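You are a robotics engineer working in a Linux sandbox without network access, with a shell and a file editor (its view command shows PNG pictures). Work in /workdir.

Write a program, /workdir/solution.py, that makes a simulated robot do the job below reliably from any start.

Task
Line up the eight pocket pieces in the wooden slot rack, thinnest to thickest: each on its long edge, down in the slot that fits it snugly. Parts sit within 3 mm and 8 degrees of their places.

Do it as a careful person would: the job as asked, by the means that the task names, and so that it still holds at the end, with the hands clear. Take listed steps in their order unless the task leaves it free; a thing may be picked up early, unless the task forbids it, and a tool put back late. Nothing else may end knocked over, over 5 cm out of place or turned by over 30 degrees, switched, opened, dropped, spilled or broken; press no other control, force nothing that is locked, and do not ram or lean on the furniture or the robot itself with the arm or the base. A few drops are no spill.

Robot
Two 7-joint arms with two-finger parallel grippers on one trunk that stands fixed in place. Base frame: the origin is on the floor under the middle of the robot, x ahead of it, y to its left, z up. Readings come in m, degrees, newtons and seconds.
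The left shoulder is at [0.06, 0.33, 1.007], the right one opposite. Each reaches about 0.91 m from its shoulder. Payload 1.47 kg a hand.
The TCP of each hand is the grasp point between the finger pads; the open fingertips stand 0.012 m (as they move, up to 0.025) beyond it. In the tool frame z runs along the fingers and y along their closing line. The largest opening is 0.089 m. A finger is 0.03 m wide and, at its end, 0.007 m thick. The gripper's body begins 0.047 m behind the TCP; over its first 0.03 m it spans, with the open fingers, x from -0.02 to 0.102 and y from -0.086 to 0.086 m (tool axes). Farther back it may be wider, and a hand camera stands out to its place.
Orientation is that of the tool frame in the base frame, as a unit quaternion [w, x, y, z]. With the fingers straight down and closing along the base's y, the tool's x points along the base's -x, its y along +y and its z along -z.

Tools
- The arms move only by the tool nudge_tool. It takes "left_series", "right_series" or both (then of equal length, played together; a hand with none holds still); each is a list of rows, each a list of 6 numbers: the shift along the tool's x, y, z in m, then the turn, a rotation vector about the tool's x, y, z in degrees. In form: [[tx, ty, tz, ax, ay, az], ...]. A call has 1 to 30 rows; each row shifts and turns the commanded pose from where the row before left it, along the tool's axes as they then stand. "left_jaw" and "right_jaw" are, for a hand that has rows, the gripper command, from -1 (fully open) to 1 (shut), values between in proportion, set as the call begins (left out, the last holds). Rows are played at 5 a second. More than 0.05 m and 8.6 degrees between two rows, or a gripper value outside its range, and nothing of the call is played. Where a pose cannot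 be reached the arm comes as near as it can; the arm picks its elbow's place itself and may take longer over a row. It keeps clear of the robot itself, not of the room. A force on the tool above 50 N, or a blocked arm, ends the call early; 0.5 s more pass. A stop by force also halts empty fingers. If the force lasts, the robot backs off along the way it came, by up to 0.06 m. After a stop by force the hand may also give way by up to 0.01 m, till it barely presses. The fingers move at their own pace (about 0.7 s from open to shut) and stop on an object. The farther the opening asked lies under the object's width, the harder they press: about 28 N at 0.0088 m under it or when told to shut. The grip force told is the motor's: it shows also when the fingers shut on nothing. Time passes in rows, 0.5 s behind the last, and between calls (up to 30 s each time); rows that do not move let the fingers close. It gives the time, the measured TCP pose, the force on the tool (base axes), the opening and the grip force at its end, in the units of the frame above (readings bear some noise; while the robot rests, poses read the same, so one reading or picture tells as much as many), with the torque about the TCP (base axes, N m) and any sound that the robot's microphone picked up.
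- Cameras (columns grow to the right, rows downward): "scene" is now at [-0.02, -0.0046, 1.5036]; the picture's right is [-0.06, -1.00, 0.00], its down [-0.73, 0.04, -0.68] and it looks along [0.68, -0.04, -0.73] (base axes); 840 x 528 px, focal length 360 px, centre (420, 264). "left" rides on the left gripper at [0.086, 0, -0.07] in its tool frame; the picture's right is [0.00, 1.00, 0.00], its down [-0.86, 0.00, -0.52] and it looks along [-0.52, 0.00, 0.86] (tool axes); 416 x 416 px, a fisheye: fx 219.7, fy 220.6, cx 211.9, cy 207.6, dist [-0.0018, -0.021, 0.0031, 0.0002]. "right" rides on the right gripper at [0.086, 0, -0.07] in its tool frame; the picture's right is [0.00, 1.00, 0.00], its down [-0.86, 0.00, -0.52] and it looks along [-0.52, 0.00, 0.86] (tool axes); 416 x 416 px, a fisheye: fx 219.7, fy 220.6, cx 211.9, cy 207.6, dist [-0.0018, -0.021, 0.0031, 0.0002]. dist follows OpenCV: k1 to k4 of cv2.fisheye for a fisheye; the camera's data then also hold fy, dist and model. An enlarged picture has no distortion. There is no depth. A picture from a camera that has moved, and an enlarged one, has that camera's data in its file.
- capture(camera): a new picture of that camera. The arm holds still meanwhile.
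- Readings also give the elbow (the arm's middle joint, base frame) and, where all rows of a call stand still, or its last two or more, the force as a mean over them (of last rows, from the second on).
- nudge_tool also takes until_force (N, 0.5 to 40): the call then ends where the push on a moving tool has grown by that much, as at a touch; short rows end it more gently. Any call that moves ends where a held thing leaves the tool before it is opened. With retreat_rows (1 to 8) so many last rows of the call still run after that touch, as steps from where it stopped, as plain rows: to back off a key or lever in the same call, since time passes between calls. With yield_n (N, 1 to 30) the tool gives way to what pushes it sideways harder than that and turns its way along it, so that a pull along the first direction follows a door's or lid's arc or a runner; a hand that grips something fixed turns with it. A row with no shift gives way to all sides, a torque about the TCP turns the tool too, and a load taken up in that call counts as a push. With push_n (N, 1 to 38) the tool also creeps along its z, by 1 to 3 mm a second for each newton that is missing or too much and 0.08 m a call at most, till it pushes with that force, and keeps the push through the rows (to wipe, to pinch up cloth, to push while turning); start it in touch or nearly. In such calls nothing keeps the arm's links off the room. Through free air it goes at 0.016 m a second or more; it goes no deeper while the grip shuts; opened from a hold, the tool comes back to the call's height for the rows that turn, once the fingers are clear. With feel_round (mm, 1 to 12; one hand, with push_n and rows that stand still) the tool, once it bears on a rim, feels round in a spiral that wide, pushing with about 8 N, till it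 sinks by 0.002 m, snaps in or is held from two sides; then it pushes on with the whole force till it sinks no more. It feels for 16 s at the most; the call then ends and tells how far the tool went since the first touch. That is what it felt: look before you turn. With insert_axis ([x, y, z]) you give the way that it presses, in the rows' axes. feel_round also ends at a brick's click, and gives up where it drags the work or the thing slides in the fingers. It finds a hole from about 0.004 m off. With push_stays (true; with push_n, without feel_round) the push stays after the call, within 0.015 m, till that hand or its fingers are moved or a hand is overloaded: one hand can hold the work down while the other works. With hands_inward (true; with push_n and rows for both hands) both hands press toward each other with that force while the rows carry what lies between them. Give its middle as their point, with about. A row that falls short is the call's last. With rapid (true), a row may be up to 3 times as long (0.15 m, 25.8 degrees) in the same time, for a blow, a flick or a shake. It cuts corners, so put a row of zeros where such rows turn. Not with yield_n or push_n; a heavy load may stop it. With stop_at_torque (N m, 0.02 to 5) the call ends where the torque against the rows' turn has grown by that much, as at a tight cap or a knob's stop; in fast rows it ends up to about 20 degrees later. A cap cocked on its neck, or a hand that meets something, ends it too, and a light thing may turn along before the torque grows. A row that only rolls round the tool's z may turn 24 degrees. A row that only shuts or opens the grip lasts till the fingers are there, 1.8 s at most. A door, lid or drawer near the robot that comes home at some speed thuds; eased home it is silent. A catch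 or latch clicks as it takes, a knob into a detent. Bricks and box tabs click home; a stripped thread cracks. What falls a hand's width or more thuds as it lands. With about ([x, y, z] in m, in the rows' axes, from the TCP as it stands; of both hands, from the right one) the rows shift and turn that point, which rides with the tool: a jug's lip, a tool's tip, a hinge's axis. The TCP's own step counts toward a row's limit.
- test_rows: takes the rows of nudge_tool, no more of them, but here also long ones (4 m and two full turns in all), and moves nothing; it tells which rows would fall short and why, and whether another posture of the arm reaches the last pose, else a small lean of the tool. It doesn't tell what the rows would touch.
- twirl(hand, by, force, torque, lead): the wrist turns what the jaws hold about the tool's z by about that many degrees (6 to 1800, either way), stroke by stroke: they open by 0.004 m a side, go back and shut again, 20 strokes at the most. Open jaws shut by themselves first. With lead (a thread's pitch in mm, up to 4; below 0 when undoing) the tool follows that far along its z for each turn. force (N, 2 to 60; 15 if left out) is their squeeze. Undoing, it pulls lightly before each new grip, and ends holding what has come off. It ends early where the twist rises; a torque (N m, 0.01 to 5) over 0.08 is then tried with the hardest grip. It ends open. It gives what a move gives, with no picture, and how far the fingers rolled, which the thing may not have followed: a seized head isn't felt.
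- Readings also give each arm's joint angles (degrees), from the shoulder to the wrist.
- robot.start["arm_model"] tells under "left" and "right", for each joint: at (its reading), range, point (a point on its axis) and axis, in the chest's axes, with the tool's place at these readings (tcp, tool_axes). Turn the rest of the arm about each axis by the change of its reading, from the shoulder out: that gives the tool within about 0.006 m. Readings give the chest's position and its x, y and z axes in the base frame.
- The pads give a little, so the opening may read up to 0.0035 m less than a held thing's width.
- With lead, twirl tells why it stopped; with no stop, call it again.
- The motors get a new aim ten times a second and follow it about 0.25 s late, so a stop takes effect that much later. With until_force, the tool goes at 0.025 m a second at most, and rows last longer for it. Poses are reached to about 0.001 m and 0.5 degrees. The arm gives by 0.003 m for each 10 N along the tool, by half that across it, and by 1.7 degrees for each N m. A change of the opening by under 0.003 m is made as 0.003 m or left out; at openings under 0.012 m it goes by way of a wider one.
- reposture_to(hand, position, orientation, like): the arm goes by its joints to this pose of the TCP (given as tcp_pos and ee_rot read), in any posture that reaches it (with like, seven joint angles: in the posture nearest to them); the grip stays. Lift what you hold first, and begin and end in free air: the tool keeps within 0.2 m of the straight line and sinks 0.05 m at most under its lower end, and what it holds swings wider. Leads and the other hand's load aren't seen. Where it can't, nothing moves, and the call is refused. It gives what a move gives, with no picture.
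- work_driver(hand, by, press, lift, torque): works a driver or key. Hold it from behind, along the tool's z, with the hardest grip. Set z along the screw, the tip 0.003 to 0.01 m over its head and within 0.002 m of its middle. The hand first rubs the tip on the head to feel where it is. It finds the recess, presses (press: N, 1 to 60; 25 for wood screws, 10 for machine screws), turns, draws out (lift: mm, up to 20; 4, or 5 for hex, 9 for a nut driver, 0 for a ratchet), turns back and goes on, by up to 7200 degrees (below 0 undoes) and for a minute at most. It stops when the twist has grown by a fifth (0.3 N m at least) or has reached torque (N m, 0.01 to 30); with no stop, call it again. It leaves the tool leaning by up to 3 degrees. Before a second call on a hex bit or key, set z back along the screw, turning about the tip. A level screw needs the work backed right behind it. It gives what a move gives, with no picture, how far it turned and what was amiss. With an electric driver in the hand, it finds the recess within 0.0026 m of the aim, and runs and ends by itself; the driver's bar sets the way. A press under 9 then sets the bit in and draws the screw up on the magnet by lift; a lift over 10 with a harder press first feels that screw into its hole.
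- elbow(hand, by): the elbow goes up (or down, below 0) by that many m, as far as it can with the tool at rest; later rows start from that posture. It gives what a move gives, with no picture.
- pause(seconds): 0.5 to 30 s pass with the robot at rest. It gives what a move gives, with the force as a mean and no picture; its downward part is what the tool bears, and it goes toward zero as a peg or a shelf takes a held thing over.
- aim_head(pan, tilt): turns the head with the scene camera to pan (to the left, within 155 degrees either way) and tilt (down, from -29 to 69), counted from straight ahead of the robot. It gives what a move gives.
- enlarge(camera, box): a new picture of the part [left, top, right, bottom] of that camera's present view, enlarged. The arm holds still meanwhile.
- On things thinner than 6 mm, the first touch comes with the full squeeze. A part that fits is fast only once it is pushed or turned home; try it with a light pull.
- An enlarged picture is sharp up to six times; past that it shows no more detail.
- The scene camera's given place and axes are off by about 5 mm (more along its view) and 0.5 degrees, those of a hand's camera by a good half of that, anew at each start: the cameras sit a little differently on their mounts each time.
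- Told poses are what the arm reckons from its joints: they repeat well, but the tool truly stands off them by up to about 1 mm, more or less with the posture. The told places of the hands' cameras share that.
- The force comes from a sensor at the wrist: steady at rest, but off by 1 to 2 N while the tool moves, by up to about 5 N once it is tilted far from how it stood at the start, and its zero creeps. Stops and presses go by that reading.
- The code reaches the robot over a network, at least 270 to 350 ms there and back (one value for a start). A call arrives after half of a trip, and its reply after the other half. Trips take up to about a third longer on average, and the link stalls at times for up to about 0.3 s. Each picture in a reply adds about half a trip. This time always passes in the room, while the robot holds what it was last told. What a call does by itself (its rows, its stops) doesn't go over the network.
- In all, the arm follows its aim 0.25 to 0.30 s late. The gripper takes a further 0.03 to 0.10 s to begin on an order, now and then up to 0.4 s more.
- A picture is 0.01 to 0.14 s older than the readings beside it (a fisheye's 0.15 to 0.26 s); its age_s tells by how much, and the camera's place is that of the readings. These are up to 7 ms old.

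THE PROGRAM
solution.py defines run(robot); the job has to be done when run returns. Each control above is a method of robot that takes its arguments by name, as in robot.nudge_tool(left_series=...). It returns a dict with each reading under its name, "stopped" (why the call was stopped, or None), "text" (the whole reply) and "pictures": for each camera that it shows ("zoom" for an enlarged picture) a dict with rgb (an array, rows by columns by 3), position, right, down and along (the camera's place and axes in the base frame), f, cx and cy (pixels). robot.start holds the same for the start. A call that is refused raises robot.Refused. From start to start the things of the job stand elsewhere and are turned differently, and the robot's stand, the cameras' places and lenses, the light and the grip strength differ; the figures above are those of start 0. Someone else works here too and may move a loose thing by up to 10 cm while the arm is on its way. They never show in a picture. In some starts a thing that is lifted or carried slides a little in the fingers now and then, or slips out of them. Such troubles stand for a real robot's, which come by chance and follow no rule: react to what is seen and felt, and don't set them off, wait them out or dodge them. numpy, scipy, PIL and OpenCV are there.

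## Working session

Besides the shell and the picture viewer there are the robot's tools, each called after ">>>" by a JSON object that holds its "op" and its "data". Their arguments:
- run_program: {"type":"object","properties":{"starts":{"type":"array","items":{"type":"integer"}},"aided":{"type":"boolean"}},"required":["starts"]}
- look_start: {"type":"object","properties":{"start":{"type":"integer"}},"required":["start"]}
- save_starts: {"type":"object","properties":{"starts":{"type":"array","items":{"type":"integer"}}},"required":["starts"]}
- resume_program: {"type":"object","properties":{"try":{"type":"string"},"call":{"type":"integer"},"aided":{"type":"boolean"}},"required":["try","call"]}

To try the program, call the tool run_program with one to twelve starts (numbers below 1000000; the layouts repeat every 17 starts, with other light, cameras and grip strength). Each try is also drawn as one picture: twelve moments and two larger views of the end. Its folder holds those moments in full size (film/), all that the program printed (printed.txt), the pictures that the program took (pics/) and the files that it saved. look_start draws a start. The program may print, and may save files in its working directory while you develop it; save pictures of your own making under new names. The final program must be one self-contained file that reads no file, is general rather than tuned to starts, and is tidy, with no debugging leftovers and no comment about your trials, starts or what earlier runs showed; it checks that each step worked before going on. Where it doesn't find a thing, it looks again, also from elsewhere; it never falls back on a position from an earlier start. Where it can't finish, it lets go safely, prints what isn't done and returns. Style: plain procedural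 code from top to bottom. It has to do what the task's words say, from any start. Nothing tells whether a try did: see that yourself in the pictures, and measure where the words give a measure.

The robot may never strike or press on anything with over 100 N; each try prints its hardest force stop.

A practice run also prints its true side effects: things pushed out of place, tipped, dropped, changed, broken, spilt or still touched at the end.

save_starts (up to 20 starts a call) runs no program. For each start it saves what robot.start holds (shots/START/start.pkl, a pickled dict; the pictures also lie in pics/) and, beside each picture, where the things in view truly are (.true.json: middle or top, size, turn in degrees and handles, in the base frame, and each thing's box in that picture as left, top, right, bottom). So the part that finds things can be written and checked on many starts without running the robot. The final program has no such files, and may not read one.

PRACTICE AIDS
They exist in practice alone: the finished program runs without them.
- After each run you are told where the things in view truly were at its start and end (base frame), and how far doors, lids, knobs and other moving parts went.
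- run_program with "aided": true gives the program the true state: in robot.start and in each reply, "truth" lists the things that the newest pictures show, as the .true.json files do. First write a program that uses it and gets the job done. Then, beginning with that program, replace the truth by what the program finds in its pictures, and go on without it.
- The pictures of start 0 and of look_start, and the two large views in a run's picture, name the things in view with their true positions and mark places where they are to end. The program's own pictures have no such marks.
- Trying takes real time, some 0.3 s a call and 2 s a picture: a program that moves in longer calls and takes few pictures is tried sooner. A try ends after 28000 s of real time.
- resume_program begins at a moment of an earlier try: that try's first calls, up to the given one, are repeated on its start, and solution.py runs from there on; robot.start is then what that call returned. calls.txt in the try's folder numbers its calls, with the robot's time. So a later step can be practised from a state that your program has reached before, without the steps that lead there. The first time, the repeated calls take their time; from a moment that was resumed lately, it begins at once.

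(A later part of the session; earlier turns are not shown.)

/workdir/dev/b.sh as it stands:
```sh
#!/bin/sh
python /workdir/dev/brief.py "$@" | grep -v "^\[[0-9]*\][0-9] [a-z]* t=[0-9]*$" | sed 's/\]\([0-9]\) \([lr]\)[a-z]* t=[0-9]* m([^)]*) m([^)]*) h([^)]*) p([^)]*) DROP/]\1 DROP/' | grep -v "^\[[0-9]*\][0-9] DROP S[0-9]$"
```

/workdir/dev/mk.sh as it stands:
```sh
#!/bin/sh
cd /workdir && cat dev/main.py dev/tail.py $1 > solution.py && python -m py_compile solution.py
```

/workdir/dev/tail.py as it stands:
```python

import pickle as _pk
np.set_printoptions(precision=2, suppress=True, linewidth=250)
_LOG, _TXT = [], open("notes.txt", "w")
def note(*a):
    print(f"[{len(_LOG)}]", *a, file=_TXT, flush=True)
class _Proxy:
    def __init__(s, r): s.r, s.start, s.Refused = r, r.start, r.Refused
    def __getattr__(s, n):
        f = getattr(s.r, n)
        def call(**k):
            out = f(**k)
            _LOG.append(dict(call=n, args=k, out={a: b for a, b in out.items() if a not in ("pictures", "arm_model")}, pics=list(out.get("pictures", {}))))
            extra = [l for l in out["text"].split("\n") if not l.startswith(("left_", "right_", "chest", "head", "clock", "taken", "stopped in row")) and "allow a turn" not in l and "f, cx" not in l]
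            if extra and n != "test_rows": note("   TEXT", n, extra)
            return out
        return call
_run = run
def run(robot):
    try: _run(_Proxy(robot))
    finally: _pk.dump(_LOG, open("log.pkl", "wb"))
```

>>> {"op": "run_program", "data": {"starts": [149,154,155,156,157,158,159,160,161,162,163,164]}}

```text
start 149: the program ran to its end; ended at 413 s after 206 calls; force stops 0; side effects: none; picture: runs/031_start149/film.png
truly, at the start (base frame, m): slot rack middle [0.727, -0.048, 0.775], turned -100.0 degrees; bottle opener middle [0.657, -0.42, 0.781], turned -75.0 degrees; key finder middle [0.74, 0.306, 0.783], turned -100.0 degrees; keyring light middle [0.736, -0.32, 0.781], turned 89.0 degrees; pocket loupe middle [0.643, 0.223, 0.783], turned -84.0 degrees; pocket compass middle [0.65, 0.312, 0.784], turned 90.0 degrees; pill case middle [0.746, -0.41, 0.782], turned -92.0 degrees; pocket tape measure middle [0.646, -0.331, 0.785], turned -80.0 degrees; pocket level middle [0.733, 0.216, 0.781], turned -98.0 degrees; line-up parts board middle [0.692, 0.264, 0.764], turned -94.0 degrees; line-up parts board middle [0.696, -0.37, 0.764], turned -83.0 degrees
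truly, at the end (base frame, m): slot rack middle [0.727, -0.048, 0.775], turned -100.0 degrees; bottle opener middle [0.761, 0.088, 0.791], turned -101.0 degrees; key finder middle [0.755, 0.055, 0.793], turned -100.0 degrees; keyring light middle [0.749, 0.022, 0.791], turned 80.0 degrees; pocket loupe middle [0.741, -0.014, 0.793], turned -100.0 degrees; pocket compass middle [0.735, -0.053, 0.794], turned 80.0 degrees; pill case middle [0.727, -0.093, 0.792], turned -100.0 degrees; pocket tape measure middle [0.72, -0.136, 0.795], turned -101.0 degrees; pocket level middle [0.711, -0.181, 0.791], turned -101.0 degrees
truly, parts that move: carabiner gate turns from 0 (shut) to 32 (open) degrees: -0 at the start, -0 to -0 on the way, -0 at the end; lifting lever turns from 0 (shut) to 38 (open) degrees: -0 at the start, -0 to -0 on the way, -0 at the end; tare key slides from 0 (shut) to 2 (open) mm: -0 at the start, -0 to -0 on the way, -0 at the end; scale power key slides from 0 (shut) to 2 (open) mm: -0 at the start, -0 to -0 on the way, -0 at the end; orange pen thumb slider slides from 0 (shut) to 8 (open) mm: 0 at the start, 0 to 0 on the way, 0 at the end
All eight pieces stand in their slots.

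start 154: the program ran to its end; ended at 369 s after 198 calls; force stops 0; side effects: none; picture: runs/031_start154/film.png
truly, at the start (base frame, m): slot rack middle [0.542, -0.04, 0.778], turned 77.0 degrees; bottle opener middle [0.498, -0.355, 0.781], turned -81.0 degrees; key finder middle [0.603, 0.317, 0.783], turned -107.0 degrees; keyring light middle [0.585, -0.262, 0.781], turned 83.0 degrees; pocket loupe middle [0.497, 0.246, 0.783], turned -91.0 degrees; pocket compass middle [0.515, 0.334, 0.784], turned 83.0 degrees; pill case middle [0.588, -0.352, 0.782], turned -98.0 degrees; pocket tape measure middle [0.495, -0.265, 0.785], turned -86.0 degrees; pocket level middle [0.586, 0.229, 0.781], turned -105.0 degrees; line-up parts board middle [0.55, 0.281, 0.764], turned -101.0 degrees; line-up parts board middle [0.541, -0.308, 0.764], turned -89.0 degrees
truly, at the end (base frame, m): slot rack middle [0.542, -0.04, 0.778], turned 77.0 degrees; bottle opener middle [0.503, -0.174, 0.796], turned -103.0 degrees; key finder middle [0.51, -0.142, 0.798], turned -103.0 degrees; keyring light middle [0.517, -0.107, 0.796], turned 77.0 degrees; pocket loupe middle [0.527, -0.072, 0.796], turned -103.0 degrees; pocket compass middle [0.536, -0.034, 0.797], turned 77.0 degrees; pill case middle [0.544, 0.006, 0.795], turned -103.0 degrees; pocket tape measure middle [0.555, 0.048, 0.796], turned -103.0 degrees; pocket level middle [0.565, 0.091, 0.792], turned -103.0 degrees; line-up parts board middle [0.542, -0.308, 0.764], turned -89.0 degrees; capsule cap middle [0.72, -0.447, 0.802], turned -90.0 degrees; yellow fob light middle [0.717, -0.489, 0.768], turned -29.0 degrees; fob light button middle [0.726, -0.494, 0.773], slid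 to -0.0 (shut 0.0, open 0.002); pill capsule middle [0.72, -0.447, 0.782], turned -90.0 degrees; digital caliper middle [0.732, 0.641, 0.763], turned -88.0 degrees; line-up parts board middle [0.55, 0.281, 0.764], turned -101.0 degrees
truly, parts that move: caliper slider slides from 0 (shut) to 150 (open) mm: -0 at the start, -0 to -0 on the way, -0 at the end; fob light button slides from 0 (shut) to 2 (open) mm: -0 at the start, -0 to -0 on the way, -0 at the end; carabiner gate turns from 0 (shut) to 32 (open) degrees: -0 at the start, -0 to -0 on the way, -0 at the end; tare key slides from 0 (shut) to 2 (open) mm: -0 at the start, -0 to -0 on the way, -0 at the end; lifting lever turns from 0 (shut) to 38 (open) degrees: -0 at the start, -0 to -0 on the way, -0 at the end; gauge plunger slides from 0 (shut) to 30 (open) mm: -0 at the start, -0 to -0 on the way, -0 at the end; orange pen thumb slider slides from 0 (shut) to 8 (open) mm: 0 at the start, 0 to 0 on the way, 0 at the end
All eight pieces stand in their slots.

start 155: the program ran to its end; ended at 424 s after 210 calls; force stops 0; side effects: none; picture: runs/031_start155/film.png
truly, at the start (base frame, m): slot rack middle [0.531, 0.006, 0.775], turned 109.0 degrees; bottle opener middle [0.517, -0.373, 0.781], turned -75.0 degrees; key finder middle [0.594, 0.378, 0.783], turned -103.0 degrees; keyring light middle [0.595, -0.273, 0.781], turned 89.0 degrees; pocket loupe middle [0.494, 0.299, 0.783], turned -87.0 degrees; pocket compass middle [0.504, 0.389, 0.784], turned 87.0 degrees; pill case middle [0.606, -0.362, 0.782], turned -92.0 degrees; pocket tape measure middle [0.506, -0.283, 0.785], turned -80.0 degrees; pocket level middle [0.583, 0.289, 0.781], turned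 -101.0 degrees; line-up parts board middle [0.544, 0.339, 0.764], turned -97.0 degrees; line-up parts board middle [0.556, -0.323, 0.764], turned -83.0 degrees
truly, at the end (base frame, m): slot rack middle [0.531, 0.006, 0.775], turned 109.0 degrees; bottle opener middle [0.57, -0.128, 0.791], turned -71.0 degrees; key finder middle [0.56, -0.097, 0.793], turned -71.0 degrees; keyring light middle [0.549, -0.064, 0.791], turned 109.0 degrees; pocket loupe middle [0.535, -0.03, 0.793], turned -71.0 degrees; pocket compass middle [0.523, 0.007, 0.794], turned 109.0 degrees; pill case middle [0.51, 0.047, 0.792], turned -71.0 degrees; pocket tape measure middle [0.495, 0.087, 0.795], turned -71.0 degrees; pocket level middle [0.481, 0.129, 0.791], turned -71.0 degrees; line-up parts board middle [0.544, 0.339, 0.764], turned -97.0 degrees; line-up parts board middle [0.556, -0.323, 0.764], turned -83.0 degrees; capsule cap middle [0.72, -0.447, 0.802], turned -90.0 degrees; yellow fob light middle [0.717, -0.489, 0.768], turned -29.0 degrees; fob light button middle [0.726, -0.494, 0.773], slid to -0.0 (shut 0.0, open 0.002); pill capsule middle [0.72, -0.447, 0.782], turned -90.0 degrees; digital caliper middle [0.732, 0.641, 0.763], turned -88.0 degrees
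truly, parts that move: caliper slider slides from 0 (shut) to 150 (open) mm: -0 at the start, -0 to -0 on the way, -0 at the end; fob light button slides from 0 (shut) to 2 (open) mm: -0 at the start, -0 to -0 on the way, -0 at the end; carabiner gate turns from 0 (shut) to 32 (open) degrees: -0 at the start, -0 to -0 on the way, -0 at the end; lifting lever turns from 0 (shut) to 38 (open) degrees: -0 at the start, -0 to -0 on the way, -0 at the end; tare key slides from 0 (shut) to 2 (open) mm: -0 at the start, -0 to -0 on the way, -0 at the end; gauge plunger slides from 0 (shut) to 30 (open) mm: -0 at the start, -0 to -0 on the way, -0 at the end; orange pen thumb slider slides from 0 (shut) to 8 (open) mm: 0 at the start, 0 to 0 on the way, 0 at the end
All eight pieces stand in their slots.

start 156: the program ran to its end; ended at 412 s after 211 calls; force stops 0; side effects: none; picture: runs/031_start156/film.png
truly, at the start (base frame, m): slot rack middle [0.6, 0.103, 0.775], turned -93.0 degrees; bottle opener middle [0.506, -0.234, 0.781], turned -81.0 degrees; key finder middle [0.606, 0.492, 0.783], turned -97.0 degrees; keyring light middle [0.595, -0.142, 0.781], turned 83.0 degrees; pocket loupe middle [0.514, 0.404, 0.783], turned -81.0 degrees; pocket compass middle [0.516, 0.494, 0.784], turned 93.0 degrees; pill case middle [0.596, -0.232, 0.782], turned -98.0 degrees; pocket tape measure middle [0.505, -0.144, 0.785], turned -86.0 degrees; pocket level middle [0.604, 0.402, 0.781], turned -95.0 degrees; line-up parts board middle [0.56, 0.448, 0.764], turned -91.0 degrees; line-up parts board middle [0.551, -0.188, 0.764], turned -89.0 degrees; pocket scale middle [0.772, 0.498, 0.769], turned -93.0 degrees; check weight middle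 [0.795, 0.59, 0.772], turned -90.0 degrees
truly, at the end (base frame, m): slot rack middle [0.6, 0.103, 0.775], turned -93.0 degrees; bottle opener middle [0.616, 0.243, 0.791], turned -93.0 degrees; key finder middle [0.614, 0.21, 0.793], turned -93.0 degrees; keyring light middle [0.612, 0.175, 0.791], turned 87.0 degrees; pocket loupe middle [0.611, 0.138, 0.793], turned -93.0 degrees; pocket compass middle [0.607, 0.099, 0.794], turned 87.0 degrees; pill case middle [0.606, 0.058, 0.792], turned -93.0 degrees; pocket tape measure middle [0.604, 0.015, 0.795], turned -93.0 degrees; pocket level middle [0.602, -0.03, 0.791], turned -93.0 degrees; line-up parts board middle [0.56, 0.448, 0.764], turned -91.0 degrees; scale power key middle [0.73, 0.534, 0.777], slid to -0.0 (shut 0.0, open 0.002); tare key middle [0.726, 0.466, 0.777], slid to -0.0 (shut 0.0, open 0.002)
truly, parts that move: scale power key slides from 0 (shut) to 2 (open) mm: -0 at the start, -0 to -0 on the way, -0 at the end; tare key slides from 0 (shut) to 2 (open) mm: -0 at the start, -0 to -0 on the way, -0 at the end; carabiner gate turns from 0 (shut) to 32 (open) degrees: -0 at the start, -0 to -0 on the way, -0 at the end; lifting lever turns from 0 (shut) to 38 (open) degrees: -0 at the start, -0 to -0 on the way, -0 at the end; gauge plunger slides from 0 (shut) to 30 (open) mm: -0 at the start, -0 to -0 on the way, -0 at the end; orange pen thumb slider slides from 0 (shut) to 8 (open) mm: 0 at the start, 0 to 0 on the way, 0 at the end
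All eight pieces stand in their slots.

start 157: the program ran to its end; ended at 372 s after 190 calls; force stops 0; side effects: none; picture: runs/031_start157/film.png
truly, at the start (base frame, m): slot rack middle [0.661, 0.037, 0.775], turned -93.0 degrees; bottle opener middle [0.565, -0.295, 0.781], turned -82.0 degrees; key finder middle [0.654, 0.394, 0.783], turned -99.0 degrees; keyring light middle [0.655, -0.205, 0.781], turned 82.0 degrees; pocket loupe middle [0.559, 0.309, 0.783], turned -83.0 degrees; pocket compass middle [0.564, 0.399, 0.784], turned 91.0 degrees; pill case middle [0.655, -0.295, 0.782], turned -99.0 degrees; pocket tape measure middle [0.565, -0.205, 0.785], turned -87.0 degrees; pocket level middle [0.649, 0.304, 0.781], turned -97.0 degrees; line-up parts board middle [0.607, 0.351, 0.764], turned -93.0 degrees; line-up parts board middle [0.61, -0.25, 0.764], turned -90.0 degrees
truly, at the end (base frame, m): slot rack middle [0.661, 0.037, 0.775], turned -93.0 degrees; bottle opener middle [0.676, 0.177, 0.791], turned -93.0 degrees; key finder middle [0.673, 0.144, 0.793], turned -93.0 degrees; keyring light middle [0.673, 0.109, 0.791], turned 87.0 degrees; pocket loupe middle [0.67, 0.071, 0.793], turned -93.0 degrees; pocket compass middle [0.669, 0.033, 0.794], turned 87.0 degrees; pill case middle [0.667, -0.008, 0.792], turned -93.0 degrees; pocket tape measure middle [0.665, -0.051, 0.795], turned -93.0 degrees; pocket level middle [0.663, -0.096, 0.791], turned -93.0 degrees; line-up parts board middle [0.607, 0.351, 0.764], turned -93.0 degrees
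truly, parts that move: carabiner gate turns from 0 (shut) to 32 (open) degrees: -0 at the start, -0 to -0 on the way, -0 at the end; white pen thumb slider slides from 0 (shut) to 8 (open) mm: 0 at the start, 0 to 0 on the way, 0 at the end; lifting lever turns from 0 (shut) to 38 (open) degrees: -0 at the start, -0 to -0 on the way, -0 at the end; gauge plunger slides from 0 (shut) to 30 (open) mm: -0 at the start, -0 to -0 on the way, -0 at the end; tare key slides from 0 (shut) to 2 (open) mm: -0 at the start, -0 to -0 on the way, -0 at the end; scale power key slides from 0 (shut) to 2 (open) mm: -0 at the start, -0 to -0 on the way, -0 at the end; orange pen thumb slider slides from 0 (shut) to 8 (open) mm: 0 at the start, 0 to 0 on the way, 0 at the end
All eight pieces stand in their slots.

start 158: the program ran to its end; ended at 430 s after 216 calls; force stops 0; side effects: none; picture: runs/031_start158/film.png
truly, at the start (base frame, m): slot rack middle [0.697, 0.026, 0.778], turned -96.0 degrees; bottle opener middle [0.64, -0.289, 0.781], turned -82.0 degrees; key finder middle [0.762, 0.427, 0.783], turned -95.0 degrees; keyring light middle [0.729, -0.198, 0.781], turned 82.0 degrees; pocket loupe middle [0.672, 0.336, 0.783], turned -79.0 degrees; pocket compass middle [0.672, 0.426, 0.784], turned 95.0 degrees; pill case middle [0.73, -0.288, 0.782], turned -99.0 degrees; pocket tape measure middle [0.639, -0.199, 0.785], turned -87.0 degrees; pocket level middle [0.762, 0.337, 0.781], turned -93.0 degrees
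truly, at the end (base frame, m): slot rack middle [0.697, 0.026, 0.778], turned -96.0 degrees; bottle opener middle [0.72, 0.164, 0.791], turned -96.0 degrees; key finder middle [0.717, 0.132, 0.794], turned -95.0 degrees; keyring light middle [0.713, 0.097, 0.793], turned 84.0 degrees; pocket loupe middle [0.71, 0.06, 0.795], turned -95.0 degrees; pocket compass middle [0.705, 0.022, 0.797], turned 85.0 degrees; pill case middle [0.702, -0.02, 0.796], turned -96.0 degrees; pocket tape measure middle [0.697, -0.062, 0.799], turned -96.0 degrees; pocket level middle [0.692, -0.107, 0.797], turned -96.0 degrees
truly, parts that move: carabiner gate turns from 0 (shut) to 32 (open) degrees: -0 at the start, -0 to -0 on the way, -0 at the end; orange pen thumb slider slides from 0 (shut) to 8 (open) mm: 0 at the start, 0 to 0 on the way, 0 at the end; tare key slides from 0 (shut) to 2 (open) mm: -0 at the start, -0 to -0 on the way, -0 at the end; lifting lever turns from 0 (shut) to 38 (open) degrees: -0 at the start, -0 to -0 on the way, -0 at the end; caliper slider slides from 0 (shut) to 150 (open) mm: -0 at the start, -0 to -0 on the way, -0 at the end
All eight pieces stand in their slots.

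start 159: the program ran to its end; ended at 389 s after 197 calls; force stops 0; side effects: none; picture: runs/031_start159/film.png
truly, at the start (base frame, m): slot rack middle [0.659, 0.087, 0.775], turned -89.0 degrees; bottle opener middle [0.546, -0.286, 0.781], turned -90.0 degrees; key finder middle [0.654, 0.431, 0.783], turned -103.0 degrees; keyring light middle [0.648, -0.21, 0.781], turned 74.0 degrees; pocket loupe middle [0.554, 0.352, 0.783], turned -87.0 degrees; pocket compass middle [0.565, 0.441, 0.784], turned 87.0 degrees; pill case middle [0.635, -0.299, 0.782], turned -107.0 degrees; pocket tape measure middle [0.559, -0.197, 0.785], turned -95.0 degrees; pocket level middle [0.643, 0.341, 0.781], turned -101.0 degrees; line-up parts board middle [0.604, 0.391, 0.764], turned -97.0 degrees; line-up parts board middle [0.597, -0.248, 0.764], turned -98.0 degrees
truly, at the end (base frame, m): slot rack middle [0.659, 0.087, 0.775], turned -89.0 degrees; bottle opener middle [0.664, 0.227, 0.791], turned -89.0 degrees; key finder middle [0.666, 0.194, 0.793], turned -89.0 degrees; keyring light middle [0.666, 0.16, 0.791], turned 91.0 degrees; pocket loupe middle [0.668, 0.122, 0.793], turned -89.0 degrees; pocket compass middle [0.667, 0.083, 0.794], turned 91.0 degrees; pill case middle [0.669, 0.043, 0.792], turned -89.0 degrees; pocket tape measure middle [0.67, -0.001, 0.795], turned -89.0 degrees; pocket level middle [0.671, -0.046, 0.791], turned -89.0 degrees; line-up parts board middle [0.604, 0.391, 0.764], turned -97.0 degrees
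truly, parts that move: carabiner gate turns from 0 (shut) to 32 (open) degrees: -0 at the start, -0 to -0 on the way, -0 at the end; lifting lever turns from 0 (shut) to 38 (open) degrees: -0 at the start, -0 to -0 on the way, -0 at the end; gauge plunger slides from 0 (shut) to 30 (open) mm: -0 at the start, -0 to -0 on the way, -0 at the end; tare key slides from 0 (shut) to 2 (open) mm: -0 at the start, -0 to -0 on the way, -0 at the end; scale power key slides from 0 (shut) to 2 (open) mm: -0 at the start, -0 to -0 on the way, -0 at the end; orange pen thumb slider slides from 0 (shut) to 8 (open) mm: 0 at the start, 0 to 0 on the way, 0 at the end; white pen thumb slider slides from 0 (shut) to 8 (open) mm: 0 at the start, 0 to 0 on the way, 0 at the end
All eight pieces stand in their slots.

start 160: the program ran to its end; ended at 364 s after 194 calls; force stops 0; side effects: none; picture: runs/031_start160/film.png
truly, at the start (base frame, m): slot rack middle [0.584, -0.007, 0.778], turned 107.0 degrees; bottle opener middle [0.559, -0.411, 0.781], turned -87.0 degrees; key finder middle [0.668, 0.31, 0.783], turned -94.0 degrees; keyring light middle [0.657, -0.329, 0.781], turned 77.0 degrees; pocket loupe middle [0.581, 0.217, 0.783], turned -78.0 degrees; pocket compass middle [0.578, 0.307, 0.784], turned 96.0 degrees; pill case middle [0.649, -0.419, 0.782], turned -104.0 degrees; pocket tape measure middle [0.568, -0.321, 0.785], turned -92.0 degrees; pocket level middle [0.671, 0.22, 0.781], turned -92.0 degrees; line-up parts board middle [0.608, -0.37, 0.764], turned -95.0 degrees
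truly, at the end (base frame, m): slot rack middle [0.584, -0.007, 0.778], turned 107.0 degrees; bottle opener middle [0.616, -0.144, 0.791], turned -73.0 degrees; key finder middle [0.608, -0.112, 0.794], turned -73.0 degrees; keyring light middle [0.598, -0.078, 0.793], turned 106.0 degrees; pocket loupe middle [0.586, -0.044, 0.795], turned -73.0 degrees; pocket compass middle [0.575, -0.006, 0.797], turned 107.0 degrees; pill case middle [0.563, 0.033, 0.796], turned -73.0 degrees; pocket tape measure middle [0.552, 0.075, 0.799], turned -73.0 degrees; pocket level middle [0.538, 0.118, 0.797], turned -73.0 degrees; line-up parts board middle [0.608, -0.37, 0.764], turned -95.0 degrees; capsule cap middle [0.77, -0.497, 0.802], turned -90.0 degrees
truly, parts that move: lifting lever turns from 0 (shut) to 38 (open) degrees: -0 at the start, -0 to -0 on the way, -0 at the end; tare key slides from 0 (shut) to 2 (open) mm: -0 at the start, -0 to -0 on the way, -0 at the end; scale power key slides from 0 (shut) to 2 (open) mm: -0 at the start, -0 to -0 on the way, -0 at the end; carabiner gate turns from 0 (shut) to 32 (open) degrees: -0 at the start, -0 to -0 on the way, -0 at the end; gauge plunger slides from 0 (shut) to 30 (open) mm: -0 at the start, -0 to -0 on the way, -0 at the end
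All eight pieces stand in their slots.

start 161: the program ran to its end; ended at 423 s after 217 calls; force stops 0; side effects: none; picture: runs/031_start161/film.png
truly, at the start (base frame, m): slot rack middle [0.651, -0.044, 0.775], turned -63.0 degrees; bottle opener middle [0.607, -0.42, 0.781], turned -81.0 degrees; key finder middle [0.711, 0.309, 0.783], turned -103.0 degrees; keyring light middle [0.694, -0.327, 0.781], turned 83.0 degrees; pocket loupe middle [0.611, 0.23, 0.783], turned -87.0 degrees; pocket compass middle [0.621, 0.32, 0.784], turned 87.0 degrees; pill case middle [0.697, -0.417, 0.782], turned -98.0 degrees; pocket tape measure middle [0.605, -0.33, 0.785], turned -86.0 degrees; pocket level middle [0.7, 0.22, 0.781], turned -101.0 degrees; line-up parts board middle [0.651, -0.374, 0.764], turned -89.0 degrees
truly, at the end (base frame, m): slot rack middle [0.651, -0.044, 0.775], turned -63.0 degrees; bottle opener middle [0.594, 0.085, 0.791], turned -62.0 degrees; key finder middle [0.609, 0.055, 0.793], turned -62.0 degrees; keyring light middle [0.625, 0.025, 0.791], turned 117.0 degrees; pocket loupe middle [0.642, -0.009, 0.793], turned -63.0 degrees; pocket compass middle [0.661, -0.044, 0.794], turned 117.0 degrees; pill case middle [0.679, -0.08, 0.792], turned -63.0 degrees; pocket tape measure middle [0.699, -0.117, 0.795], turned -63.0 degrees; pocket level middle [0.72, -0.158, 0.791], turned -63.0 degrees; line-up parts board middle [0.651, -0.374, 0.764], turned -89.0 degrees
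truly, parts that move: carabiner gate turns from 0 (shut) to 32 (open) degrees: -0 at the start, -0 to -0 on the way, -0 at the end; lifting lever turns from 0 (shut) to 38 (open) degrees: -0 at the start, -0 to -0 on the way, -0 at the end; tare key slides from 0 (shut) to 2 (open) mm: -0 at the start, -0 to -0 on the way, -0 at the end; caliper slider slides from 0 (shut) to 150 (open) mm: -0 at the start, -0 to -0 on the way, -0 at the end; orange pen thumb slider slides from 0 (shut) to 8 (open) mm: 0 at the start, 0 to 0 on the way, 0 at the end; gauge plunger slides from 0 (shut) to 30 (open) mm: -0 at the start, -0 to -0 on the way, -0 at the end
All eight pieces stand in their slots.

start 162: the program ran to its end; ended at 359 s after 189 calls; force stops 0; side effects: none; picture: runs/031_start162/film.png
truly, at the start (base frame, m): slot rack middle [0.58, -0.032, 0.778], turned -103.0 degrees; bottle opener middle [0.549, -0.391, 0.781], turned -81.0 degrees; key finder middle [0.643, 0.286, 0.783], turned -95.0 degrees; keyring light middle [0.637, -0.3, 0.781], turned 83.0 degrees; pocket loupe middle [0.555, 0.194, 0.783], turned -79.0 degrees; pocket compass middle [0.553, 0.284, 0.784], turned 95.0 degrees; pill case middle [0.639, -0.39, 0.782], turned -98.0 degrees; pocket tape measure middle [0.547, -0.301, 0.785], turned -86.0 degrees; pocket level middle [0.645, 0.196, 0.781], turned -93.0 degrees; line-up parts board middle [0.599, 0.24, 0.764], turned -89.0 degrees; line-up parts board middle [0.593, -0.345, 0.764], turned -89.0 degrees
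truly, at the end (base frame, m): slot rack middle [0.58, -0.032, 0.778], turned -103.0 degrees; bottle opener middle [0.617, 0.102, 0.796], turned -103.0 degrees; key finder middle [0.61, 0.07, 0.798], turned -103.0 degrees; keyring light middle [0.603, 0.036, 0.796], turned 77.0 degrees; pocket loupe middle [0.595, 0.0, 0.796], turned -103.0 degrees; pocket compass middle [0.587, -0.039, 0.797], turned 77.0 degrees; pill case middle [0.578, -0.078, 0.795], turned -103.0 degrees; pocket tape measure middle [0.569, -0.12, 0.796], turned -103.0 degrees; pocket level middle [0.559, -0.165, 0.792], turned -102.0 degrees; line-up parts board middle [0.593, -0.345, 0.764], turned -89.0 degrees; capsule cap middle [0.77, -0.497, 0.802], turned -90.0 degrees
truly, parts that move: carabiner gate turns from 0 (shut) to 32 (open) degrees: -0 at the start, -0 to -0 on the way, -0 at the end; lifting lever turns from 0 (shut) to 38 (open) degrees: -0 at the start, -0 to -0 on the way, -0 at the end; tare key slides from 0 (shut) to 2 (open) mm: -0 at the start, -0 to -0 on the way, -0 at the end; scale power key slides from 0 (shut) to 2 (open) mm: -0 at the start, -0 to -0 on the way, -0 at the end; gauge plunger slides from 0 (shut) to 30 (open) mm: -0 at the start, -0 to -0 on the way, -0 at the end
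All eight pieces stand in their slots.

start 163: the program ran to its end; ended at 405 s after 203 calls; force stops 0; side effects: none; picture: runs/031_start163/film.png
truly, at the start (base frame, m): slot rack middle [0.567, -0.061, 0.775], turned -78.0 degrees; bottle opener middle [0.517, -0.423, 0.781], turned -71.0 degrees; key finder middle [0.618, 0.324, 0.783], turned -97.0 degrees; keyring light middle [0.589, -0.318, 0.781], turned 93.0 degrees; pocket loupe middle [0.526, 0.235, 0.783], turned -81.0 degrees; pocket compass middle [0.528, 0.325, 0.784], turned 93.0 degrees; pill case middle [0.606, -0.406, 0.782], turned -88.0 degrees; pocket tape measure middle [0.501, -0.334, 0.785], turned -76.0 degrees; pocket level middle [0.616, 0.234, 0.781], turned -95.0 degrees; line-up parts board middle [0.572, 0.279, 0.764], turned -91.0 degrees; line-up parts board middle [0.553, -0.37, 0.764], turned -79.0 degrees; pocket scale middle [0.772, 0.348, 0.769], turned -93.0 degrees
truly, at the end (base frame, m): slot rack middle [0.567, -0.061, 0.775], turned -78.0 degrees; bottle opener middle [0.546, 0.079, 0.791], turned -78.0 degrees; key finder middle [0.554, 0.046, 0.793], turned -78.0 degrees; keyring light middle [0.561, 0.012, 0.791], turned 101.0 degrees; pocket loupe middle [0.568, -0.025, 0.793], turned -78.0 degrees; pocket compass middle [0.577, -0.063, 0.794], turned 102.0 degrees; pill case middle [0.584, -0.103, 0.792], turned -78.0 degrees; pocket tape measure middle [0.594, -0.145, 0.795], turned -79.0 degrees; pocket level middle [0.602, -0.19, 0.791], turned -78.0 degrees; line-up parts board middle [0.553, -0.37, 0.764], turned -79.0 degrees; capsule cap middle [0.72, -0.497, 0.802], turned -90.0 degrees; yellow fob light middle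 [0.717, -0.539, 0.768], turned -29.0 degrees; pill capsule middle [0.72, -0.497, 0.782], turned -90.0 degrees; fob light button middle [0.726, -0.544, 0.773], slid to -0.0 (shut 0.0, open 0.002); digital caliper middle [0.732, 0.591, 0.763], turned -88.0 degrees; caliper slider middle [0.739, 0.665, 0.767], slid to -0.0 (shut 0.0, open 0.15)
truly, parts that move: caliper slider slides from 0 (shut) to 150 (open) mm: -0 at the start, -0 to -0 on the way, -0 at the end; fob light button slides from 0 (shut) to 2 (open) mm: -0 at the start, -0 to -0 on the way, -0 at the end; carabiner gate turns from 0 (shut) to 32 (open) degrees: -0 at the start, -0 to -0 on the way, -0 at the end; lifting lever turns from 0 (shut) to 38 (open) degrees: -0 at the start, -0 to -0 on the way, -0 at the end; tare key slides from 0 (shut) to 2 (open) mm: -0 at the start, -0 to -0 on the way, -0 at the end; scale power key slides from 0 (shut) to 2 (open) mm: -0 at the start, -0 to -0 on the way, -0 at the end; orange pen thumb slider slides from 0 (shut) to 8 (open) mm: 0 at the start, 0 to 0 on the way, 0 at the end
All eight pieces stand in their slots.

start 164: the program ran to its end; ended at 545 s after 248 calls; force stops 0; side effects: none; picture: runs/031_start164/film.png
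truly, at the start (base frame, m): slot rack middle [0.591, -0.063, 0.775], turned 94.0 degrees; bottle opener middle [0.561, -0.407, 0.781], turned -76.0 degrees; key finder middle [0.659, 0.329, 0.783], turned -92.0 degrees; keyring light middle [0.641, -0.308, 0.781], turned 88.0 degrees; pocket loupe middle [0.575, 0.234, 0.783], turned -76.0 degrees; pocket compass middle [0.569, 0.324, 0.784], turned 98.0 degrees; pill case middle [0.651, -0.398, 0.782], turned -93.0 degrees; pocket tape measure middle [0.552, -0.318, 0.785], turned -81.0 degrees; pocket level middle [0.665, 0.24, 0.781], turned -90.0 degrees; line-up parts board middle [0.601, -0.358, 0.764], turned -84.0 degrees
truly, at the end (base frame, m): slot rack middle [0.591, -0.063, 0.775], turned 94.0 degrees; bottle opener middle [0.593, -0.203, 0.791], turned -86.0 degrees; key finder middle [0.591, -0.17, 0.793], turned 94.0 degrees; keyring light middle [0.588, -0.135, 0.791], turned 94.0 degrees; pocket loupe middle [0.586, -0.099, 0.793], turned -86.0 degrees; pocket compass middle [0.583, -0.06, 0.794], turned 94.0 degrees; pill case middle [0.581, -0.019, 0.792], turned -86.0 degrees; pocket tape measure middle [0.578, 0.024, 0.795], turned 94.0 degrees; pocket level middle [0.576, 0.069, 0.791], turned -86.0 degrees; line-up parts board middle [0.601, -0.358, 0.764], turned -84.0 degrees; capsule cap middle [0.77, -0.497, 0.802], turned -90.0 degrees
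truly, parts that move: carabiner gate turns from 0 (shut) to 32 (open) degrees: -0 at the start, -0 to -0 on the way, -0 at the end; lifting lever turns from 0 (shut) to 38 (open) degrees: -0 at the start, -0 to -0 on the way, -0 at the end; tare key slides from 0 (shut) to 2 (open) mm: -0 at the start, -0 to -0 on the way, -0 at the end; orange pen thumb slider slides from 0 (shut) to 8 (open) mm: 0 at the start, 0 to 0 on the way, 0 at the end; caliper slider slides from 0 (shut) to 150 (open) mm: -0 at the start, -0 to -0 on the way, -0 at the end
All eight pieces stand in their slots.
```

```bash
cd /workdir; for s in 149 154 155 156 157 158 159 160 161 162 163 164; do echo "== $s"; sh dev/b.sh 031_start$s | cut -c1-260; done; grep -h "settled\|NOT ARR\|REFUSED" runs/031_*/notes.txt | head -40
```

```text
== 149
== 031_start149
S1 shift [ -1.71 -11.15 -0. ]
[62]3 left t=136 m(0.87,0.07 637,220,783 u6) m(0.98,0.50 643,223,783 u6) h(0.11 l30 w14 6) p(T 0.4 14.0) d[ 0.64 -0.49 16.15] d[ 0.95 0.08 14.95] F[0.99 2.65 2.35]
[171]6 right t=343 m(1.00,0.81 647,-330,785 u10) m(1.00,0.98 646,-331,785 u10) h(-0.18 l10 w20 10) p(T 0.1 20.0) d[ 0.23 -0.1 20.42] NA right [ 0.03 -0.18 -17.95]LEFT S7
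[189]6 right t=371 p(T -1.4 20.0) S8
== 154
== 031_start154
S1 shift [6.04 0.39 0. ]
[172]0 right t=326 m(0.90,0.77 498,-355,781 u10) m(0.95,0.79 499,-355,781 u9) h(-0.31 l0 w8 9) p(T -0.7 8.0) d[0.67 0.89 1.57] S8
== 155
== 031_start155
S1 shift [-2.5 -6.07 -0. ]
[122]5 right t=251 m(0.90,0.57 606,-362,782 u-2) m(1.00,0.58 606,-362,782 u-2) h(-0.35 l0 w18 -2) p(T -0.8 18.0) NA right [ 54.04 -178.41 -0.48]LEFT S5
[158]2 right t=332 m(0.98,0.75 595,-273,782 u-1) m(0.98,0.73 596,-272,782 u-2) h(-0.26 l0 w12 -2) p(T -0.3 11.9) rack0.54 d[-0.13 0. 3.81]
[182]0 right t=376 m(0.89,0.73 516,-372,781 u15) m(0.95,0.78 517,-372,781 u15) h(-0.30 l0 w8 15) p(T -0.3 8.1) d[ 0.22 -0.08 -0.44] S8
== 156
== 031_start156
S1 shift [-13.87 -15.91 0. ]
[149]5 right t=287 m(0.93,0.60 597,-232,782 u172) m(0.98,0.83 596,-232,782 u171) h(-0.09 l10 w18 -9) p(T -1.1 18.0) NA right [ 6.3 -93.53 -0.03]LEFT S6
[185]6 right t=368 m(1.00,0.84 505,-143,785 u4) m(0.99,0.95 505,-143,785 u4) h(-0.12 l0 w20 4) p(T 0.1 20.0) d[ 0.11 -0.07 -0.73] S8
== 157
== 031_start157
S1 shift [-3.17 -0.25 -0. ]
[164]6 right t=325 m(1.00,0.86 566,-205,785 u3) m(0.99,0.92 566,-205,785 u3) h(-0.19 l0 w20 3) p(T -0.3 20.0) d[ 0.17 -0.37 -0.35] S8
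== 158
== 031_start158
S1 NA right [-3.21 2.68 1.1 ] NA left [ 0.52 1.2 -4.6 ] shift [-2.22 4.75 0. ]
[173]0 right t=337 m(0.84,0.76 639,-289,781 u8) m(0.96,0.78 639,-289,781 u8) h(1.75 l0 w8 8) p(T -0.3 8.0) spot 1.2 [ 650. -220. 768.] -29.9 S7
[190]0 left t=367 m(0.88,0.75 650,-221,781 u150) m(0.94,0.89 650,-221,781 u150) h(0.77 l40 w8 -30) p(T -0.9 8.0) d[-0.07 0.27 -0.58] S8
== 159
== 031_start159
S1 shift [ 9.66 7.21 -0. ]
[168]6 right t=338 m(1.00,0.77 560,-198,785 u174) m(1.00,0.86 559,-198,785 u174) h(-0.07 l10 w20 -6) p(T -0.2 19.9) d[ 0.57 0.15 -0.6 ] S8
== 160
== 031_start160
S1 shift [-2.42 -1.61 0. ]
[169]0 right t=319 m(0.93,0.75 558,-412,781 u3) m(0.97,0.81 558,-411,781 u3) h(-0.40 l0 w8 3) p(T 0.2 8.0) d[ 0.68 -0.21 0.41] S8
== 161
== 031_start161
S1 NA right [-3.8 3.76 0.6 ] shift [ 1.37 7.94 -0. ]
[65]1 left t=136 m(1.00,0.93 710,309,783 u167) m(1.00,0.93 710,310,783 u167) h(-0.25 l0 w10 -13) p(T -1.0 10.1) d[-0.01 -0.25 13.48] d[-0.01 -0.25 13.48] F[0.32 0.82 2.08]
[129]5 right t=256 m(0.93,0.65 698,-416,782 u173) m(0.61,0.24 657,-396,782 u168) m(0.71,0.25 615,-377,782 u169) m(0.98,0.66 609,-376,782 u169) h(-0.22 l10 w18 -11) p(T -0.6 17.9) d[ 0.52 -0.71 -0.33]
[173]7 left t=330 m(0.81,0.63 700,219,782 u170) m(0.96,0.63 700,220,782 u168) h(1.84 l0 w22 -12) p(T -0.6 21.8) spot 0.2 [690. 100. 760.] 29.9 S7
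[192]7 right t=367 m(0.99,0.86 690,100,774 u29) m(1.00,0.99 690,100,774 u30) h(0.55 l30 w22 30) p(T 0.8 21.8) d[ 0.55 -0.52 0.56] S8
== 162
== 031_start162
S1 shift [-10.39 -0.39 0. ]
[164]6 right t=316 m(1.00,0.76 546,-303,785 u4) m(0.98,0.90 546,-302,785 u4) h(-0.28 l0 w20 4) p(T -0.8 19.9) d[0.2 0.23 0.13] S8
== 163
== 031_start163
S1 shift [-3.17 -0.51 -0. ]
[147]5 right t=296 m(0.77,0.62 606,-404,782 u2) m(0.57,0.00 628,-436,782 u10) m(0.59,0.00 626,-433,782 u10) S6
[178]6 right t=360 m(1.00,0.80 501,-333,785 u14) m(1.00,0.97 501,-333,785 u13) h(-0.27 l0 w20 13) p(T -0.1 19.9) d[ 0.86 -0.29 0.34] S8
== 164
== 031_start164
S1 shift [ 2.14 0.37 -0. ]
[19]1 left t=53 m(1.00,0.96 660,329,783 u-2) m(1.00,0.97 660,330,783 u-2) h(-0.02 l30 w10 -2) p(T 0.2 10.1) NA left [ 46.06 230.13 -0.14]LEFT S1
[34]6 right t=86 m(1.00,0.78 551,-318,785 u9) m(0.96,0.96 551,-318,785 u9) h(-0.27 l0 w20 9) p(T -0.0 19.9) NA right [ -1.17 -211.13 0.08]LEFT S1
[172]1 left t=372 m(0.81,0.93 613,117,775 u3) m(0.65,0.76 613,118,775 u2) h(2.62 l0 w58 -88 aside) p(T -2.8 57.7) spot 0.1 [600. 250. 768.] 0.0 S6
[212]6 right t=467 m(0.99,0.96 548,-280,778 f125) m(1.00,0.99 548,-280,778 f125) h(-0.10 l0 w58 35) p(T -3.5 58.1) pass 0.0581 0.0203 [-0 d[-0.18 -0.26 3.17] S8
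[38]    settled left [-0.05 -0.22 -0.15]
[127]    settled right [ 0.01 -1.51 -1.16]
[183]    NOT ARRIVED right [  0.03  -0.18 -17.95] [-0.09  0.05 -0.1 ] stopped in row 1 (right hand): the held thing left the tool; the commanded pose is now the measured one
[46]    settled left [-2.78  0.09  0.22]
[131]    NOT ARRIVED right [  54.04 -178.41   -0.48] [-0.24  0.02  9.96] stopped in row 9 (right hand): the held thing left the tool; the commanded pose is now the measured one
[139]    settled right [ 0.09 -2.04 -1.18]
[158]    NOT ARRIVED right [  6.3  -93.53  -0.03] [-0.43 -0.12  1.75] stopped in row 8 (right hand): the held thing left the tool; the commanded pose is now the measured one
[161]    settled right [ 3.3 -0.7 -0.1]
[207]    settled right [-1.7  1.   1.9]
[11]    settled right [-1.35  1.16  0.3 ]
[186]    settled right [-1.  -0.6 -2.7]
[9]    settled right [-3.21  2.68  1.1 ]
[9]    NOT ARRIVED right [-3.21  2.68  1.1 ] [ 0.07 -0.08 -0.24] None
[17]    settled left [ 0.52  1.2  -4.6 ]
[17]    NOT ARRIVED left [ 0.52  1.2  -4.6 ] [ 0.3  -0.46  0.08] None
[86]    settled left [0.11 0.24 1.76]
[121]    settled right [ 0.21 -0.3   0.03]
[124]    settled right [ 0.41 -0.45 -0.67]
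[193]    settled right [ 0.8 -1.2 -2.5]
[9]    settled right [-3.8   3.76  0.6 ]
[9]    NOT ARRIVED right [-3.8   3.76  0.6 ] [ 0.43 -0.14 -0.3 ] None
[9]    settled right [-2.38  1.09 -2.5 ]
[15]    settled left [-2.45 -0.66 -1.1 ]
[42]    settled left [-0.33  0.72 -3.33]
[28]    NOT ARRIVED left [ 46.06 230.13  -0.14] [-1.63  0.16  2.76] stopped in row 11 (left hand): the held thing left the tool; the commanded pose is now the measured one
[43]    NOT ARRIVED right [  -1.17 -211.13    0.08] [-0.32 -0.24 -3.43] stopped in row 6 (right hand): the held thing left the tool; the commanded pose is now the measured one
```

```bash
cd /workdir; cat dev/inject.py; echo ------; cat dev/inject2.py; echo -----; cat dev/inject3.py; echo ----; cat dev/inject4.py
```

```text
_aim_at_slot, _done, _rng = aim_at_slot, set(), None
def aim_at_slot(job, piece, hold):
    global _rng, DROP
    if _rng is None:
        _rng = np.random.default_rng(int(job["robot"].start["pictures"]["scene"]["rgb"].sum()) % 100000)
        DROP = _rng.choice(8, 4, replace=False)
    if piece in DROP and piece not in _done:
        _done.add(piece)
        hand = hold["hand"]; place, axes = job["aim"][hand]
        goal = hold_pose(hold, (np.r_[slot_pose(job["rack"], piece)[0][:2], CARRY_Z], slot_pose(job["rack"], piece)[1]))
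        f = _rng.uniform(0.0, 1.0)
        if can_insert(job, piece, hold):
            move(job, hand, [(place + f * (goal[0] - place), axes @ turn([_rng.choice([-6, 6]), 0, 0]))])
        grip(job, hand, 0.05)
        note("INJECTED DROP", piece, f)
        return False
    return _aim_at_slot(job, piece, hold)
------

_carry, _done, _rng = carry, {}, None
def carry(job, hold, foot):
    """drop the piece while moving, at a random point of the way"""
    global _rng, DROP
    if _rng is None:
        _rng = np.random.default_rng(int(job["robot"].start["pictures"]["scene"]["rgb"].sum()) % 100000)
        DROP = _rng.choice(8, 4, replace=False)
    piece = [p for p in PIECES if p not in job["loose"] and p not in job["seated"]]
    piece = piece[0] if len(piece) == 1 else None
    if piece in DROP and piece not in _done:
        _done[piece] = 1
        hand = hold["hand"]; place, axes = job["aim"][hand]
        goal = hold_pose(hold, (np.r_[foot[0][:2], CARRY_Z], foot[1]))
        f = _rng.uniform(0.0, 1.0)
        at = lambda f: (place + f * (goal[0] - place), axes @ turn(f * turn_between(axes, goal[1])))
        move(job, hand, [at(f)], step=0.03)
        d = np.linalg.norm(goal[0] - place)
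        move(job, hand, [at(min(1, f + 0.07 / max(d, 0.07)))], step=0.02, gap=hold["width"] + 0.02)
        note("INJECTED DROP", piece, f)
        return False
    return _carry(job, hold, foot)
-----

_place_piece, _done3 = place_piece, set()
def place_piece(job, hand, piece):
    rng = np.random.default_rng(int(job["robot"].start["pictures"]["scene"]["rgb"].sum()) % 100000)
    if piece in rng.choice(8, 4, replace=False) and piece not in _done3:
        _done3.add(piece)
        job["failed"][piece] = [dict(width=-1, hand="x", aside=0)] * 4
        note("FORCED DRAG", piece, job["loose"][piece][0] * 1000, lies_flat(job["loose"][piece]))
    return _place_piece(job, hand, piece)
----

_insert, _done4 = insert, set()
def insert(job, piece, hold):
    rng = np.random.default_rng(int(job["robot"].start["pictures"]["scene"]["rgb"].sum()) % 100000 + piece)
    rack = job["rack"]
    if piece not in _done4:
        _done4.add(piece)
        d = rng.choice([-1, 1]) * rng.uniform(0.003, 0.006)
        e = rng.uniform(-0.005, 0.005) * (piece >= 4); note("OFFSET", piece, "%.1f,%.1f" % (d * 1000, e * 1000))
        mouth, axes = slot_pose(rack, piece)
        hand = hold["hand"]
        at = lambda depth: hold_pose(hold, (mouth + d * axes[:, 0] + e * axes[:, 1] + depth * axes[:, 2], axes))
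        move(job, hand, [at(0.03), at(0.008)], step=0.015)
        move(job, hand, [at(-0.02)], step=0.003, until_force=1.5)
        note("  down", axes.T @ (tool_pose(job, hand)[0] - at(-SLOT_DEPTH)[0]) * 1000, 0)
        let_go(job, hand)
        raise _Abort()
    return _insert(job, piece, hold)

class _Abort(Exception): pass
_pp4 = place_piece
def place_piece(job, hand, piece):
    try: return _pp4(job, hand, piece)
    except _Abort: return False
```

```bash
cd /workdir; sh dev/mk.sh dev/inject2.py; wc -l solution.py
```

```text
1335 solution.py
```

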